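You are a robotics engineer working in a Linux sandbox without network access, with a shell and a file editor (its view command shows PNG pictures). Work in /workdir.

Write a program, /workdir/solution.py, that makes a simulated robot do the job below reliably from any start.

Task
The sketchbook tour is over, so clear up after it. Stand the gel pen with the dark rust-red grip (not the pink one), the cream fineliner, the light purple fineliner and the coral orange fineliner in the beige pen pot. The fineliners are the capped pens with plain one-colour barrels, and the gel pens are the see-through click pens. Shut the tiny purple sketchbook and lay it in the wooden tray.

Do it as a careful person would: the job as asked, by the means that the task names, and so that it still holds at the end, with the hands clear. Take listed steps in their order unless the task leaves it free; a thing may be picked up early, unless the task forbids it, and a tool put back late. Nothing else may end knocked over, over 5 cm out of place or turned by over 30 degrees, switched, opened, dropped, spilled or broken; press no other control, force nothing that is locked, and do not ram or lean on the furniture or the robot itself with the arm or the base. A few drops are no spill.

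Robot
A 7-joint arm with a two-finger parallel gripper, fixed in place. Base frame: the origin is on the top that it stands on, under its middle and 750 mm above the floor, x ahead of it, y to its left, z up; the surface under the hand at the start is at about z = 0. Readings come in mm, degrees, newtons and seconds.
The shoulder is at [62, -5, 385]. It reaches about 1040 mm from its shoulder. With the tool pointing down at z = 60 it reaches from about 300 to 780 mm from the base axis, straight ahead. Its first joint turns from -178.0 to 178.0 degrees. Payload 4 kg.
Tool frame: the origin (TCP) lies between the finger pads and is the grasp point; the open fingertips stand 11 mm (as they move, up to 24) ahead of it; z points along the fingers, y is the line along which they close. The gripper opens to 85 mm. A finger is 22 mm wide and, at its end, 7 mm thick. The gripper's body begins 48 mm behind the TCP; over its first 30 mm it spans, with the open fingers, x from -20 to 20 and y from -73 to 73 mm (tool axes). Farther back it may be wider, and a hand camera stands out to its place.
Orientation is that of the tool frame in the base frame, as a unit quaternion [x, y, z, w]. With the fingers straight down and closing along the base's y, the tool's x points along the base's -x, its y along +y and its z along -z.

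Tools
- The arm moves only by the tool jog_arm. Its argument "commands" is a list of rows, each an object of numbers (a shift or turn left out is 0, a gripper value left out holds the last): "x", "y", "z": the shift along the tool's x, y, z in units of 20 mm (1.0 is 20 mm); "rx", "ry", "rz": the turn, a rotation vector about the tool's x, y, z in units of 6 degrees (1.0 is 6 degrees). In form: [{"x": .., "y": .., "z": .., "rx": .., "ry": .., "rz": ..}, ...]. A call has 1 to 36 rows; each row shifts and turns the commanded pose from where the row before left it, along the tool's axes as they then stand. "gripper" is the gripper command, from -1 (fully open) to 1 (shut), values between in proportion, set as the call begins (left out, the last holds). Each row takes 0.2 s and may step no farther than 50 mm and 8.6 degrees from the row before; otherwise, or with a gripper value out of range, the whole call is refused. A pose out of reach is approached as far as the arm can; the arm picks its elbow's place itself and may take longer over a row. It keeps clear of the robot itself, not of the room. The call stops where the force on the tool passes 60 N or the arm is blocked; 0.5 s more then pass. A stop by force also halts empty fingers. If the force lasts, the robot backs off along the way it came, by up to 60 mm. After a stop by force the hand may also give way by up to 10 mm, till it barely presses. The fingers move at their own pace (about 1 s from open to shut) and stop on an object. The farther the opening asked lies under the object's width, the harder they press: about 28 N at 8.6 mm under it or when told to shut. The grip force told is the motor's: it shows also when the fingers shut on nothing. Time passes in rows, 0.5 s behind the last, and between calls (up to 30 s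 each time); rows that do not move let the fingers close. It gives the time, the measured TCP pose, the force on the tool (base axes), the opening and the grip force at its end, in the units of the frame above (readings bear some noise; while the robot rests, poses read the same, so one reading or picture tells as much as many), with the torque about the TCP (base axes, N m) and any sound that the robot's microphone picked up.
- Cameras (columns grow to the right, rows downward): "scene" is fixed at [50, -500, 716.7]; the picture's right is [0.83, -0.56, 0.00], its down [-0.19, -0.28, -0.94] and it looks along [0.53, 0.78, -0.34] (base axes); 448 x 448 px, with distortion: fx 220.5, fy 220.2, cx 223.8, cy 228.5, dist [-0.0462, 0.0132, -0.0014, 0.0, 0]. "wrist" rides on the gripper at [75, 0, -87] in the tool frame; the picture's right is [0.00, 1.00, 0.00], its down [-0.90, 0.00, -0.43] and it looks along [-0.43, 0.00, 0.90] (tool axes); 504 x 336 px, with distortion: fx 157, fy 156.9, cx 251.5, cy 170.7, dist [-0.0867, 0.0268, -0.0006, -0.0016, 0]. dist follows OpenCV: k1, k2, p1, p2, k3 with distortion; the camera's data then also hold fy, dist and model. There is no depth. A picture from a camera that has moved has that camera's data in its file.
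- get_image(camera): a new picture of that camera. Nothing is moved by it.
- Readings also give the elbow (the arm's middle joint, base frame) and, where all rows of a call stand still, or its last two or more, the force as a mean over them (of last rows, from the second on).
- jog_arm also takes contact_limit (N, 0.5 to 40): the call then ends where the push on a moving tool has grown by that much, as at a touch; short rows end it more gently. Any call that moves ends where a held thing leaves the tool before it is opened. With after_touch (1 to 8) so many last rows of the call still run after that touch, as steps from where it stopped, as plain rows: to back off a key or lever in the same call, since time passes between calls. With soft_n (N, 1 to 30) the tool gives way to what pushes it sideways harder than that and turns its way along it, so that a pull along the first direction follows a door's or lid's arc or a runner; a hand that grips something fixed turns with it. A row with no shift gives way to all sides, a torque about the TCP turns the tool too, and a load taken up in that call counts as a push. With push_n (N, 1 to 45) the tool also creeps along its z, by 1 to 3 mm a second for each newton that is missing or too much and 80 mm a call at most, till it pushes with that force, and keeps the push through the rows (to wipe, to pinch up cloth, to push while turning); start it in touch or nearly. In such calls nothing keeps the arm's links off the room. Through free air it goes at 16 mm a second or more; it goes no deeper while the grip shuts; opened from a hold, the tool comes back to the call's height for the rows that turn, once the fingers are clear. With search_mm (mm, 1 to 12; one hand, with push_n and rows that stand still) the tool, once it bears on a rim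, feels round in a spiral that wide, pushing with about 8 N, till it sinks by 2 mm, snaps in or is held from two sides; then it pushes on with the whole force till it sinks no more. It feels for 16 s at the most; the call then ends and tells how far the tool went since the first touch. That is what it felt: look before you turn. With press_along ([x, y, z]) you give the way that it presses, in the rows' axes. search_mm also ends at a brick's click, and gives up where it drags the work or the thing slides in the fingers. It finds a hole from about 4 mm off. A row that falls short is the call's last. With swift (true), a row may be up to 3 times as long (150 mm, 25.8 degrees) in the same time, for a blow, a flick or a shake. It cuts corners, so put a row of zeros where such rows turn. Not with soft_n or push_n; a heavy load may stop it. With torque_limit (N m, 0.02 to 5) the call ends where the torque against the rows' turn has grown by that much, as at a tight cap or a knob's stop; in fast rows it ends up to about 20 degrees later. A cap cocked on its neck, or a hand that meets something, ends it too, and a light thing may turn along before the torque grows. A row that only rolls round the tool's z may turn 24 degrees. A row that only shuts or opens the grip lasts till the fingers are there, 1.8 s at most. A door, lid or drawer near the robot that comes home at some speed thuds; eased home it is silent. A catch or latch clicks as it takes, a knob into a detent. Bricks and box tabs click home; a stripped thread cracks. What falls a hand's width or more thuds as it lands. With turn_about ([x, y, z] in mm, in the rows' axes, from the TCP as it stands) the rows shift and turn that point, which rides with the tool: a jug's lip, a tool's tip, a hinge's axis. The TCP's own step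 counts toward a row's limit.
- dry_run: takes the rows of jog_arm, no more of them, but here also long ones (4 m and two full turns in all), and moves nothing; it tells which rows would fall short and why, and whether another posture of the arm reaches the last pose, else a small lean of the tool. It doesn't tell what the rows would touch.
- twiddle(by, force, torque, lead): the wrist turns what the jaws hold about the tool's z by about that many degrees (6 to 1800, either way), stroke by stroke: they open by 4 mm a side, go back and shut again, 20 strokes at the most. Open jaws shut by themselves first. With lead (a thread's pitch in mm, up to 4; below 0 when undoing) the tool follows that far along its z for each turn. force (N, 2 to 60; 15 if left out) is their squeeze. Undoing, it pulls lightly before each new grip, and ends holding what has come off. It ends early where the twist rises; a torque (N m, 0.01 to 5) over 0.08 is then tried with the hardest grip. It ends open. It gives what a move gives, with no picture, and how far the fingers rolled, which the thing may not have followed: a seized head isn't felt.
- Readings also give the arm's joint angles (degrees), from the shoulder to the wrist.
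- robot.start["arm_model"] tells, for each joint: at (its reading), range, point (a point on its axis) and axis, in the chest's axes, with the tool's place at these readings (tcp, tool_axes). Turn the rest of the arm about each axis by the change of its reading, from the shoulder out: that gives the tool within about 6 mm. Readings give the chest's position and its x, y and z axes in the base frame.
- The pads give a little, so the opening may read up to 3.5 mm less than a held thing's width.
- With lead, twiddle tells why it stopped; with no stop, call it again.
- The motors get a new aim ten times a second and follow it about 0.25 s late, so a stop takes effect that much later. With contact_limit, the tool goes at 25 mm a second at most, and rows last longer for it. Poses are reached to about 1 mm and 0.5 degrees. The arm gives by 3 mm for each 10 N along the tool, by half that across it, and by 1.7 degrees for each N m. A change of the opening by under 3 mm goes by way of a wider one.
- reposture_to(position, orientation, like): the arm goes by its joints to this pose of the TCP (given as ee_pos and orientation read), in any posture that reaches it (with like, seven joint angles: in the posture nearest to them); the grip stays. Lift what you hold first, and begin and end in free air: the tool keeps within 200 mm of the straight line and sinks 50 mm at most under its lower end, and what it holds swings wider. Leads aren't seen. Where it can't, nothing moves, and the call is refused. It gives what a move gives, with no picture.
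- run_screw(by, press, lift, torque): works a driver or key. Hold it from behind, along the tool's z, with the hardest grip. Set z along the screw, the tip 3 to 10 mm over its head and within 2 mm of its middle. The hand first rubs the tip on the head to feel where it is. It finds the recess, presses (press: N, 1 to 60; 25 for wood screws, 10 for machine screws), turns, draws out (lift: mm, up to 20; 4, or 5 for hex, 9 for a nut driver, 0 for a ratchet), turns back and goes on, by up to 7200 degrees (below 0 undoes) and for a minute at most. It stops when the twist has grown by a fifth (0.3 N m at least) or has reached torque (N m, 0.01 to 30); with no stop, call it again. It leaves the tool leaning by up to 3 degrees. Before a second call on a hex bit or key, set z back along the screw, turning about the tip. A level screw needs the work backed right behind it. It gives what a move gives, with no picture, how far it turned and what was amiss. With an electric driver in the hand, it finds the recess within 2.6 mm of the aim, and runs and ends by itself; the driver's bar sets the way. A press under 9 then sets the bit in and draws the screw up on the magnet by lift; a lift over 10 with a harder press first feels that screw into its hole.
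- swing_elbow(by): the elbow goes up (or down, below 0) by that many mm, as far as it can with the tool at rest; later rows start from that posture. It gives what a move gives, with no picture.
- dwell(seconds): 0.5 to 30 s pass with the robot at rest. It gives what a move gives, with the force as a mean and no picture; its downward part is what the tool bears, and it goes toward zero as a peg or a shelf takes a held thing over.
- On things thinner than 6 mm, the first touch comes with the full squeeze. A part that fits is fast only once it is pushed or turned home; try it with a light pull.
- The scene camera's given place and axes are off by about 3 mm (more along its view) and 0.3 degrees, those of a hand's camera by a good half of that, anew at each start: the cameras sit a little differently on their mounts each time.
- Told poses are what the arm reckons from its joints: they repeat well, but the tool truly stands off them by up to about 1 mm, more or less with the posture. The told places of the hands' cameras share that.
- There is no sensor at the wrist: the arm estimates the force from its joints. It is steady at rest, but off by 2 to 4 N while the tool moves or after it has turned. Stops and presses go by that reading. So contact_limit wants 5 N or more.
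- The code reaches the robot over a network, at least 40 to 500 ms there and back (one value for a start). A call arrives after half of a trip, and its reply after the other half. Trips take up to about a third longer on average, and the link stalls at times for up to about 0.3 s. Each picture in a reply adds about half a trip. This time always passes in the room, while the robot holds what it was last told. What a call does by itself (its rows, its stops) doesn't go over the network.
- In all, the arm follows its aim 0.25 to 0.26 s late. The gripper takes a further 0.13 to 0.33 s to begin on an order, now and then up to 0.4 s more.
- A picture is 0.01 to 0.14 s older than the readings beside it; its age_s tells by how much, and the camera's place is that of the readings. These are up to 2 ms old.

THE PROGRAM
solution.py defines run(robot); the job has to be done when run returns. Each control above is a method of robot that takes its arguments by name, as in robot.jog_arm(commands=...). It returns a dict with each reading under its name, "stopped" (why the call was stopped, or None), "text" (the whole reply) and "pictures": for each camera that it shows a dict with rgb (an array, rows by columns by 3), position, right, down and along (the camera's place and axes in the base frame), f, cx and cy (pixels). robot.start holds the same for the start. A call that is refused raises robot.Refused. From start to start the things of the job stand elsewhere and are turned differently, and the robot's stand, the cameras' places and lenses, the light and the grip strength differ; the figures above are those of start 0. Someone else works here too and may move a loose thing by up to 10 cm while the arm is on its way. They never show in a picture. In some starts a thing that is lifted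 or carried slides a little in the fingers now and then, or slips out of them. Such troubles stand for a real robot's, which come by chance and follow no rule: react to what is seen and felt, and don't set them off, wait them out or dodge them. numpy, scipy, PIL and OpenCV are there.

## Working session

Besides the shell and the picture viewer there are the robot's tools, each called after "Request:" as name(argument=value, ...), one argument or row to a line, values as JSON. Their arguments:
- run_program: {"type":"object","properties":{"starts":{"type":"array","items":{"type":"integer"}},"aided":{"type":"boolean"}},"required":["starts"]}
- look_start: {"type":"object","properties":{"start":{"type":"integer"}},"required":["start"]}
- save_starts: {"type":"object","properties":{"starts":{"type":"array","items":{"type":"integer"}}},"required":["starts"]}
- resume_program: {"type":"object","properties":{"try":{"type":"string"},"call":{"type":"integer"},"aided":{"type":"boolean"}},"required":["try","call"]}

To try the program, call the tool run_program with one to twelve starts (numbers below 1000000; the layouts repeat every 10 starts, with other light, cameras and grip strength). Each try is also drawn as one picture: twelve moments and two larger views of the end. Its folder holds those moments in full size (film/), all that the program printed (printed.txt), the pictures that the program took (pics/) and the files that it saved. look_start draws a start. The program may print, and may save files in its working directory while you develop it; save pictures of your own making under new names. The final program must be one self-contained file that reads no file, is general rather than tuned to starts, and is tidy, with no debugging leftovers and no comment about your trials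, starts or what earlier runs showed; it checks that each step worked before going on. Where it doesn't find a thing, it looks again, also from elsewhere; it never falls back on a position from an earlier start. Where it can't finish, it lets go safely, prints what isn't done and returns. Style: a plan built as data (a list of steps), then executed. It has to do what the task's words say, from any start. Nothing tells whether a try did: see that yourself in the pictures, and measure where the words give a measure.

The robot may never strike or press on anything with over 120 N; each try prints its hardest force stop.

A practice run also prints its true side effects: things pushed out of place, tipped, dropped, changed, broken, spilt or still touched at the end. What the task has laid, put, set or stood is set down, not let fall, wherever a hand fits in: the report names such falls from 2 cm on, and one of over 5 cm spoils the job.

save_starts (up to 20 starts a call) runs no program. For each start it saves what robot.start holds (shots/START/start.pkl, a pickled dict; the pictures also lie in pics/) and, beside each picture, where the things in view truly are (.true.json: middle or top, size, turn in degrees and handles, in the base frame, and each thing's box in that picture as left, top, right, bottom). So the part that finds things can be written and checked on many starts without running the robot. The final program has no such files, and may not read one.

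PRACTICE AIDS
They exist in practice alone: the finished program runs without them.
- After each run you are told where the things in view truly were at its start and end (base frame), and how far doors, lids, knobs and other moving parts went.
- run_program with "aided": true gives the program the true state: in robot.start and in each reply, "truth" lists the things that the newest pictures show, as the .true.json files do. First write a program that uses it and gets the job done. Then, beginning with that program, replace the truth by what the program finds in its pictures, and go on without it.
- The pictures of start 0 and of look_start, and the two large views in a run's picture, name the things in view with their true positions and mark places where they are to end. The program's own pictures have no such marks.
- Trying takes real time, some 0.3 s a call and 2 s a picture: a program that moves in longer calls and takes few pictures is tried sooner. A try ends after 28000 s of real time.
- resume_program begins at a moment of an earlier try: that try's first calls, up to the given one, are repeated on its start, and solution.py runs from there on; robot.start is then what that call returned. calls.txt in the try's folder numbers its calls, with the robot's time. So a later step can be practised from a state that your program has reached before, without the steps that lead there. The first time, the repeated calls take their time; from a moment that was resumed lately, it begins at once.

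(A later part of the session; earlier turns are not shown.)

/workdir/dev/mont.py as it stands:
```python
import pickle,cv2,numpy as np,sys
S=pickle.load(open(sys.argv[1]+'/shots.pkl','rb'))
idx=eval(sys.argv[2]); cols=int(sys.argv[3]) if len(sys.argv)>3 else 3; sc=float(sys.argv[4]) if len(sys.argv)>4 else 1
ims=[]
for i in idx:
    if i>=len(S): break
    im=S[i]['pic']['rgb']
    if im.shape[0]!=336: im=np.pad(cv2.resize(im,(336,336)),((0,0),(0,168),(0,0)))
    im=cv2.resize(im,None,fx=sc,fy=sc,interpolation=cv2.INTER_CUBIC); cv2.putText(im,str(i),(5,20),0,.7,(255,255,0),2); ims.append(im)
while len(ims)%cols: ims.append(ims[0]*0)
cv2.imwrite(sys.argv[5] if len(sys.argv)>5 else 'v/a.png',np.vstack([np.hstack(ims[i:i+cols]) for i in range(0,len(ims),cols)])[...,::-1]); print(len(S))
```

```bash
cd /workdir; sed -E "s/'handles.*'now': ([0-9.]+), 'shut_open': \[0.0, 180.0\]\}, \{'name': 'tiny sketchbook',/now \1/; s/'tilt'.*//" runs/003_start10/printed.txt | cut -c1-230; python3 dev/mont.py runs/003_start10 "range(0,18)" 4 1 v/a.png;  python3 dev/mont.py runs/003_start10 "range(18,37)" 4 1 v/b.png;  python3 dev/mont.py runs/003_start10 "range(36,46)" 3 1.3 v/c.png
```

```text
repose [ 14.5  41.6 -23.2  65.5  11.6  76.   84. ] t 3.5 [559.2, 265.5, 317.1] err [ 0.  -0.2 -0.1] 0.24 F [-0.2, -1.9, -0.2] w 85.1 0.0 q [15.3, 41.4, -21.8, 65.5, 10.9, 76.0, 84.5] None 
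repose [ 18.5  53.  -15.4  52.6   7.7  76.5  29.9] t 6.9 [620.5, 284.1, 255.1] err [-0.3 -0.1 -0.1] 0.19 F [1.8, -0.4, 0.0] w 85.1 0.1 q [18.8, 52.8, -14.3, 52.8, 6.6, 76.3, 30.5] None 
repose [ 22.4  64.4  -7.7  39.7   3.9  76.9 -24.3] t 10.4 [669.1, 300.0, 184.6] err [ 0.1 -0.1  0.2] 0.12 F [1.5, -2.8, -0.6] w 85.1 0.1 q [23.0, 64.3, -5.7, 39.6, 2.0, 77.1, -23.5] None 
repose [ 26.4  75.8   0.   26.9  -0.   77.3 -78.4] t 13.9 [699.8, 318.4, 109.7] err [-0.  -0.2 -0.3] 0.23 F [1.5, -1.4, -1.2] w 85.1 0.0 q [26.8, 75.9, 2.5, 26.4, -2.5, 77.8, -77.5] None 
go t 15.4 [700.1, 318.6, 49.8] err [ 0.3 -0.  -0.2] 0.33 F [0.1, -3.1, -0.6] w 16.7 0.1 q [26.8, 80.5, 2.6, 27.0, -2.9, 72.5, -77.8] None 
go t 16.1 [700.1, 318.9, 42.8] err [0.3 0.3 0.8] 0.46 F [1.1, -2.3, -0.5] w 16.7 0.2 q [27.1, 81.1, 2.9, 26.9, -2.6, 71.9, -77.6] None 
go t 19.4 [699.7, 318.8, 24.1] err [-0.1  0.2  4.1] 0.23 F [-1.3, 0.7, 0.4] w 16.7 0.4 q [26.9, 82.9, 2.7, 26.1, -2.9, 71.0, -77.4] stopped in row 12: the force on the tool changed by as much as was asked; the commanded pose now l
go t 20.1 [699.7, 318.9, 24.8] err [-0.1  0.3 -0.2] 0.33 F [-1.5, 1.1, -0.3] w 16.7 0.0 q [26.9, 82.8, 2.8, 26.2, -3.0, 71.0, -77.9] None 
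grip 0 t 21.5 [699.7, 318.9, 24.9] err None None F [-0.8, 1.4, 0.0] w 14.0 32.4 q [26.9, 82.8, 2.8, 26.2, -3.0, 71.0, -77.9] None 
go t 23.2 [699.5, 318.8, 109.3] err [-0.3  0.2 -0.7] 0.23 F [1.9, 0.9, -0.1] w 14.0 32.1 q [26.9, 75.6, 2.8, 27.2, -2.8, 77.1, -77.4] None 
[(np.float64(181.00855529283388), -180), (np.float64(156.22502561599265), -150), (np.float64(130.33190230482552), -135), (np.float64(91.39675598801718), -120), (np.float64(50.578431304281075), -105), (np.float64(39.15646509101949)
repose [-32.5  53.7 -20.   86.  -26.1  92.7 -35.8] t 27.5 [422.9, 49.4, 283.5] err [-0.9 -0.   0.8] 0.42 F [1.9, 0.4, -0.8] w 14.0 32.4 q [-32.9, 53.4, -20.5, 86.2, -25.8, 92.4, -35.9] None 
go t 28.6 [404.4, 84.4, 222.0] err [ 0.6  0.3 -0.7] 0.35 F [0.6, 0.0, 1.7] w 14.0 32.6 q [-30.3, 58.4, -20.0, 92.5, -26.5, 82.2, -32.0] None 
go t 30.2 [403.4, 84.3, 152.1] err [-0.4  0.2 -0.6] 0.21 F [-2.0, 0.2, 1.7] w 14.0 33.0 q [-29.9, 66.5, -19.3, 90.7, -24.4, 76.7, -29.0] None 
go t 32.8 [403.6, 83.6, 122.9] err [-0.2 -0.5  0.2] 0.26 F [1.6, -0.3, -0.6] w 14.0 32.7 q [-29.7, 70.0, -18.6, 89.4, -24.0, 74.9, -27.2] None 
grip 24 t 34.2 [403.7, 83.6, 123.3] err None None F [2.2, 0.2, 0.4] w 23.6 0.0 q [-29.7, 69.9, -18.7, 89.4, -24.0, 74.9, -27.2] None 
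go t 35.6 [421.9, 51.9, 160.0] err [ 0.1 -0.4 -0.3] 0.16 F [2.2, -0.8, -0.5] w 23.6 0.0 q [-31.3, 66.8, -18.1, 85.0, -23.2, 82.5, -29.2] None 
go t 37.3 [422.0, 52.2, 260.2] err [0.1 0.3 0.2] 0.4 F [3.0, 0.9, 1.4] w 85.1 0.0 q [-32.2, 55.8, -19.5, 86.8, -25.8, 90.3, -34.0] None 
repose [  6.8  54.6   0.2  85.  -23.9  68.8 -87.7] t 41.0 [462.1, 164.8, 185.1] err [-0.3 -0.2  0. ] 0.42 F [1.4, 0.5, -1.5] w 85.1 0.0 q [5.9, 49.4, -1.3, 84.3, -22.0, 73.8, -90.6] None 
repose [  45.8   53.4   20.    83.2  -21.9   47.3 -141.3] t 44.2 [516.9, 316.9, 110.1] err [ 0.5 -0.4  0.1] 0.29 F [-0.2, 1.1, -1.5] w 85.1 0.1 q [45.6, 53.3, 19.9, 83.2, -22.2, 47.3, -140.9] None 
go t 45.2 [516.4, 317.3, 49.5] err [-0.   0.  -0.5] 0.35 F [2.1, 1.5, -0.1] w 37.3 0.9 q [45.1, 59.6, 18.6, 82.9, -24.1, 41.7, -139.9] None 
go t 46.0 [515.7, 317.5, 42.4] err [-0.7  0.2  0.4] 0.45 F [2.2, 0.9, -0.8] w 17.3 0.1 q [45.1, 60.2, 18.4, 83.2, -24.6, 40.6, -140.0] None 
go t 49.1 [516.9, 317.1, 24.2] err [ 0.5 -0.2  4.2] 0.29 F [-2.5, -0.8, 0.7] w 17.3 0.0 q [44.2, 62.2, 17.4, 82.6, -25.2, 39.2, -138.7] stopped in row 12: the force on the tool changed by as much as was asked; the commanded pose n
go t 49.8 [516.5, 316.6, 25.1] err [ 0.1 -0.7  0.1] 0.38 F [-2.0, -1.3, 0.5] w 17.3 0.1 q [44.2, 62.0, 17.4, 82.8, -25.2, 39.1, -138.6] None 
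grip 0 t 51.0 [516.1, 317.1, 25.5] err None None F [-1.8, 0.2, 1.0] w 9.2 33.3 q [44.5, 61.9, 17.6, 83.2, -25.3, 38.5, -138.8] None 
go t 52.6 [516.6, 317.8, 110.0] err [0.2 0.5 0. ] 0.12 F [0.1, 0.9, -0.3] w 9.2 32.7 q [46.4, 53.6, 21.0, 83.0, -22.8, 47.7, -140.7] None 
repose [  6.4  52.7   0.5  85.7 -24.4  70.2 -87.9] t 56.5 [459.9, 163.6, 200.9] err [-0.2 -0.   0. ] 0.26 F [-1.0, 0.4, 1.3] w 9.2 32.8 q [6.7, 47.7, 1.2, 84.7, -24.2, 75.9, -90.0] None 
repose [-33.5  51.8 -20.   88.4 -26.   92.7 -35.2] t 60.0 [411.4, 46.7, 291.6] err [ 0.1 -0.4 -0.1] 0.21 F [1.1, -1.5, 0.6] w 9.2 33.1 q [-33.8, 51.9, -20.6, 88.1, -25.6, 92.7, -35.7] None 
go t 61.0 [391.2, 82.5, 231.9] err [-0.1  0.8  0.2] 0.53 F [1.1, -1.1, 0.7] w 9.2 32.3 q [-31.7, 56.3, -20.3, 95.6, -26.6, 81.4, -30.9] None 
go t 62.7 [390.6, 81.0, 161.5] err [-0.7 -0.7 -0.2] 0.36 F [0.2, -1.3, 1.9] w 9.2 32.5 q [-30.4, 64.3, -18.2, 93.8, -25.1, 76.1, -27.5] None 
go t 65.3 [391.5, 82.3, 132.0] err [0.2 0.6 0.3] 0.47 F [-1.3, -0.1, -1.4] w 9.2 32.8 q [-30.2, 68.3, -18.6, 92.0, -23.7, 74.3, -27.0] None 
grip 24 t 66.6 [391.5, 82.3, 131.9] err None None F [-0.9, -0.3, -1.2] w 24.5 0.1 q [-30.2, 68.3, -18.6, 92.1, -23.7, 74.3, -27.0] None 
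go t 68.1 [409.9, 50.0, 168.4] err [ 0.  -1.1 -0.5] 0.1 F [-1.9, 1.0, -0.7] w 24.5 0.0 q [-31.9, 65.1, -18.0, 87.5, -22.8, 82.1, -29.1] None 
go t 69.8 [409.5, 50.3, 268.2] err [-0.4  0.3 -0.2] 0.54 F [-1.5, 1.6, -2.0] w 85.1 0.0 q [-32.7, 54.2, -19.5, 88.7, -25.3, 90.6, -33.6] None 
repose [  4.8  55.    0.2  82.9 -23.4  70.7 -92.2] t 73.7 [474.6, 150.2, 189.1] err [-0.1 -0.1  0. ] 0.34 F [-0.8, 1.8, -2.5] w 85.1 0.1 q [4.7, 50.1, 0.2, 81.9, -22.7, 76.3, -94.4] None 
repose [  42.3   55.8   20.    77.1  -21.4   50.8 -150.8] t 77.2 [552.3, 307.0, 109.7] err [-0.2  0.2 -0.3] 0.23 F [-1.2, 0.9, -2.0] w 85.1 0.0 q [42.9, 55.9, 20.9, 77.1, -22.1, 51.0, -150.4] None 
go t 78.7 [552.7, 307.3, 49.8] err [ 0.2  0.5 -0.2] 0.36 F [-1.2, 3.3, -2.0] w 17.3 0.0 q [41.7, 61.8, 19.2, 76.8, -24.3, 45.6, -148.7] None 
go t 79.6 [553.0, 306.1, 42.1] err [ 0.5 -0.7  0.1] 0.23 F [-3.5, 3.2, -1.5] w 17.3 0.0 q [41.9, 62.4, 19.3, 77.3, -24.6, 44.3, -148.8] None 
go t 83.0 [551.7, 306.9, 24.1] err [-0.8  0.1  4.1] 0.23 F [0.7, -2.5, 0.5] w 17.3 0.1 q [41.8, 64.2, 18.8, 77.0, -25.2, 42.8, -148.5] stopped in row 12: the force on the tool changed by as much as was asked; the commanded pose no
go t 83.7 [552.6, 307.4, 25.2] err [0.1 0.6 0.2] 0.33 F [1.0, -1.9, -0.3] w 17.3 0.1 q [41.7, 64.2, 18.8, 76.8, -25.0, 43.0, -148.2] None 
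grip 0 t 85.1 [552.6, 307.4, 25.3] err None None F [1.1, -1.2, 0.5] w 9.2 33.1 q [41.7, 64.2, 18.8, 76.8, -25.0, 42.9, -148.2] None 
go t 86.8 [552.9, 306.4, 109.9] err [ 0.4 -0.4 -0.1] 0.33 F [1.6, -0.8, -0.6] w 9.2 33.0 q [43.2, 56.1, 21.8, 76.8, -23.0, 51.5, -149.9] None 
repose [  6.   54.6   0.9  80.8 -25.2  72.5 -93.6] t 90.7 [485.3, 165.9, 200.9] err [0.  0.7 0.1] 0.16 F [1.7, -2.7, 0.2] w 9.2 32.7 q [5.8, 49.7, 0.4, 79.8, -24.1, 77.5, -96.4] None 
repose [-31.2  53.2 -20.   84.8 -27.3  93.4 -37.2] t 94.5 [431.8, 58.7, 291.9] err [-0.2 -0.4  0.2] 0.12 F [3.2, -3.6, 0.7] w 9.2 33.0 q [-30.3, 52.9, -18.4, 84.8, -28.0, 94.0, -36.5] None 
go t 95.5 [412.4, 94.7, 231.2] err [ 0.4  1.  -0.5] 0.12 F [0.9, -2.0, -1.2] w 9.2 33.0 q [-27.8, 57.0, -18.2, 91.8, -28.8, 83.3, -32.1] None 
go t 97.2 [412.5, 93.4, 162.3] err [ 0.5 -0.3  0.6] 0.29 F [1.2, -3.1, 0.3] w 9.2 32.7 q [-27.1, 65.0, -16.7, 90.1, -27.7, 78.3, -27.7] None 
go t 100.0 [412.9, 93.5, 131.8] err [ 0.9 -0.2  0.1] 0.18 F [-0.6, -0.8, 0.0] w 9.2 33.1 q [-27.1, 68.8, -16.8, 88.5, -26.6, 76.5, -27.4] None 
grip 24 t 101.5 [412.9, 93.4, 131.9] err None None F [-0.7, -0.5, -0.7] w 23.9 0.0 q [-27.1, 68.8, -16.8, 88.5, -26.6, 76.5, -27.4] None 
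go t 103.0 [430.7, 62.0, 168.8] err [-0.4 -0.1 -0. ] 0.16 F [1.5, 0.0, 0.5] w 24.5 0.1 q [-28.8, 65.8, -16.2, 84.1, -25.6, 83.9, -29.6] None 
go t 104.7 [430.8, 61.5, 268.7] err [ 0.1 -0.5 -0.1] 0.34 F [1.5, 0.1, 0.8] w 85.1 0.0 q [-29.6, 54.6, -17.4, 85.8, -28.0, 91.4, -34.7] None 
repose [ -1.8  48.8  -8.7  96.6 -14.   60.5  -7.8] t 106.8 [420.2, 119.5, 189.1] err [ 0.3 -0.2 -0.2] 0.34 F [-0.6, -0.2, -0.8] w 85.1 0.0 q [-4.1, 44.3, -12.4, 95.2, -11.5, 66.2, -11.7] None 
repose [ 25.9  43.    0.  107.3  -0.   29.7  19.1] t 109.4 [457.7, 194.9, 110.0] err [-0.1  0.1  0. ] 0.29 F [-0.1, 1.5, -0.6] w 85.1 0.0 q [24.6, 43.1, -1.7, 107.3, 1.9, 29.7, 17.7] None 
go t 110.8 [457.9, 194.3, 49.8] err [ 0.1 -0.5 -0.2] 0.35 F [-0.5, -1.1, -0.9] w 17.3 0.1 q [25.5, 50.8, -0.8, 107.4, 2.4, 21.8, 16.6] None 
go t 111.6 [457.6, 194.9, 42.4] err [-0.2  0.1  0.4] 0.27 F [-0.8, -1.5, -1.7] w 17.3 0.0 q [24.9, 51.8, -1.3, 107.2, 2.4, 21.1, 17.0] None 
go t 114.6 [457.6, 195.3, 24.2] err [-0.2  0.5  4.2] 0.27 F [2.0, 1.7, 1.8] w 17.3 0.0 q [25.0, 54.2, -1.2, 106.8, 2.5, 19.0, 16.9] stopped in row 12: the force on the tool changed by as much as was asked; the commanded pose now l
go t 115.4 [458.2, 194.3, 25.1] err [ 0.4 -0.5  0.1] 0.24 F [0.9, 1.7, -0.6] w 17.3 0.0 q [25.6, 54.1, -0.6, 106.9, 2.5, 19.0, 16.5] None 
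grip 0 t 116.7 [458.2, 194.4, 25.1] err None None F [0.6, 1.2, -0.3] w 9.2 32.4 q [25.6, 54.1, -0.6, 106.9, 2.5, 19.1, 16.5] None 
go t 118.4 [456.3, 194.6, 110.3] err [-1.5 -0.2  0.3] 0.37 F [2.1, 1.1, -0.4] w 9.2 32.7 q [25.3, 43.0, -1.4, 107.4, 2.5, 29.7, 16.4] None 
repose [ -3.5  47.5 -10.7  97.1 -12.2  61.4  -9.9] t 121.2 [415.8, 115.1, 202.8] err [ 0.5 -0.   0.4] 0.23 F [1.0, 0.7, 0.9] w 9.2 33.1 q [-4.5, 42.4, -12.1, 95.8, -11.9, 67.6, -12.1] None 
repose [-32.3  52.1 -20.   86.8 -26.9  93.2 -36.3] t 123.3 [421.3, 54.4, 293.9] err [ 0.3  0.2 -0.6] 0.13 F [1.4, 2.4, 0.8] w 9.2 32.5 q [-32.7, 52.4, -21.0, 86.6, -26.3, 92.9, -36.9] None 
go t 124.3 [400.4, 88.7, 235.0] err [-0.6 -0.1  0.5] 0.13 F [2.5, 1.0, 0.9] w 9.2 32.7 q [-30.4, 56.3, -20.6, 93.9, -26.9, 82.1, -32.4] None 
go t 126.0 [401.1, 88.4, 164.3] err [ 0.1 -0.4 -0.2] 0.47 F [1.5, 2.2, -1.0] w 9.2 33.1 q [-29.5, 64.6, -18.7, 92.4, -25.9, 76.7, -28.4] None 
go t 128.6 [401.0, 89.0, 134.6] err [-0.   0.2  0.1] 0.15 F [-0.8, -1.1, 0.9] w 9.2 33.4 q [-29.3, 68.4, -18.8, 90.8, -24.6, 74.9, -27.7] None 
grip 24 t 130.0 [401.0, 89.0, 134.4] err None None F [-1.0, -0.7, 1.0] w 23.9 0.0 q [-29.3, 68.5, -18.8, 90.8, -24.6, 74.9, -27.7] None 
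go t 131.4 [419.5, 57.1, 171.8] err [ 0.3 -0.6  0.5] 0.16 F [0.4, 0.0, 1.7] w 23.9 0.1 q [-31.0, 65.2, -18.2, 86.3, -23.8, 82.6, -29.8] None 
go t 133.1 [418.8, 57.9, 271.5] err [-0.7  0.8 -0.3] 0.28 F [0.2, -0.5, 0.6] w 85.1 0.1 q [-31.6, 54.1, -19.6, 87.6, -26.2, 90.7, -34.9] None 
repose [ -9.1  39.2  -9.8 108.  -13.1  59.  -24.2] t 135.2 [368.0, 75.6, 225.6] err [ 0.1 -0.2 -0.2] 0.16 F [0.7, -1.6, 1.1] w 85.1 0.0 q [-10.0, 34.6, -11.1, 106.2, -12.4, 65.2, -26.5] None 
repose [ 13.4  24.3   0.  128.3  -0.   27.4 -13.4] t 137.9 [368.6, 75.0, 180.3] err [-0.4  0.   0.3] 0.26 F [-1.7, -1.4, 1.1] w 85.1 0.0 q [13.0, 24.1, -0.5, 128.5, 0.5, 27.2, -13.9] None 
repose [16.2 41.5 -0.2 98.2  0.2 40.2 28.3] t 140.9 [522.5, 137.6, 151.0] err [-0.4  0.2 -0.2] 0.1 F [0.3, -0.9, 1.5] w 85.1 0.0 q [15.7, 41.5, -1.0, 98.2, 0.9, 40.2, 27.9] None 
repose [19.4 58.9  0.  67.8 -0.  53.3 70.5] t 143.7 [637.0, 205.4, 104.4] err [ 0.   0.4 -0.6] 0.16 F [-0.3, -1.1, 1.6] w 85.1 0.0 q [18.5, 59.0, -1.9, 67.7, 2.0, 53.3, 69.1] None 
grip 0 t 145.7 [637.1, 205.3, 104.6] err None None F [-0.2, -0.9, 0.7] w 0.0 27.0 q [18.5, 59.0, -1.9, 67.7, 2.0, 53.3, 69.1] None 
go t 146.6 [632.4, 204.9, 47.8] err [ 0.4 -0.1  0.8] 0.34 F [-0.5, 0.0, 1.0] w 0.0 27.2 q [18.5, 63.7, -2.1, 69.3, 2.6, 46.9, 69.1] None 
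go t 148.7 [611.1, 204.5, 48.8] err [-0.9 -0.5 -0.2] 0.16 F [0.0, -1.2, 0.0] w 0.0 26.7 q [19.2, 61.6, -2.0, 74.6, 2.6, 43.8, 67.8] None 
[{'name': 'tiny sketchbook cover', 'centre': [599.0, 204.0, 22.0], now 84.6 'centre': [580.0, 206.0, 3.0], 'size': [38.0, 53.0, 6.0], 'yaw': -4.0, 
go t 150.2 [602.5, 204.9, 49.9] err [ 0.5 -0.1  0.9] 0.2 F [0.8, 0.9, -1.0] w 0.0 26.4 q [19.5, 60.7, -2.1, 76.7, 2.6, 42.5, 67.4] None 
[{'name': 'tiny sketchbook cover', 'centre': [594.0, 205.0, 22.0], now 67.2 'centre': [580.0, 206.0, 3.0], 'size': [38.0, 53.0, 6.0], 'yaw': -4.0, 
go t 151.7 [592.2, 205.0, 46.3] err [ 0.2  0.  -0.7] 0.27 F [-1.3, -1.1, 0.6] w 0.0 26.9 q [19.9, 60.4, -2.1, 78.6, 2.8, 41.2, 67.1] None 
[{'name': 'tiny sketchbook cover', 'centre': [587.0, 205.0, 20.0], now 44.3 'centre': [580.0, 206.0, 3.0], 'size': [38.0, 53.0, 6.0], 'yaw': -4.0, 
go t 153.2 [582.3, 204.5, 43.0] err [ 0.3 -0.5  0. ] 0.27 F [1.0, 0.9, -0.3] w 0.0 26.7 q [21.1, 59.8, -0.3, 81.1, 0.5, 39.3, 68.5] None 
[{'name': 'tiny sketchbook cover', 'centre': [583.0, 205.0, 16.0], now 23.9 'centre': [580.0, 206.0, 3.0], 'size': [38.0, 53.0, 6.0], 'yaw': -4.0, 
go t 154.2 [579.8, 205.6, 38.8] err [-0.2  0.6  0.8] 0.59 F [0.1, -0.4, 0.1] w 0.0 26.5 q [21.7, 59.8, 0.1, 82.3, 0.7, 37.5, 67.8] None 
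[{'name': 'tiny sketchbook cover', 'centre': [581.0, 205.0, 12.0], now 9.9 'centre': [580.0, 206.0, 3.0], 'size': [38.0, 53.0, 6.0], 'yaw': -4.0, 
go t 155.4 [580.2, 205.3, 88.2] err [ 0.4 -0.3 -0.6] 0.35 F [-0.7, 0.1, 1.1] w 53.3 0.1 q [21.2, 54.8, -0.6, 82.1, 0.9, 43.0, 67.8] None 
[{'name': 'tiny sketchbook cover', 'centre': [581.0, 205.0, 12.0], now 9.9 'centre': [580.0, 206.0, 3.0], 'size': [38.0, 53.0, 6.0], 'yaw': -4.0, 
repose [21.7 55.5 -0.3 84.3  0.4 40.2 22.8] t 158.5 [570.2, 205.8, 73.9] err [ 0.   0.1 -0.2] 0.29 F [0.2, -0.7, 1.9] w 70.7 0.2 q [22.1, 55.5, 0.4, 84.1, -0.4, 40.5, 23.6] None 
repose [ 22.2  56.2   0.   86.5  -0.   37.3 -22.2] t 161.6 [559.6, 204.9, 59.8] err [-0.4 -0.1 -0.2] 0.26 F [1.8, -1.0, -0.5] w 70.7 0.0 q [22.5, 56.1, 0.6, 86.6, -1.0, 37.3, -21.1] None 
repose [ 20.9  25.3   0.  105.6  -0.   49.1 -20.9] t 163.8 [449.9, 149.5, 250.2] err [-0.1 -0.5  0.2] 0.26 F [0.4, -0.9, 1.0] w 70.7 0.0 q [20.9, 25.2, 0.3, 105.7, -0.3, 49.1, -20.2] None 
46
46
46
```

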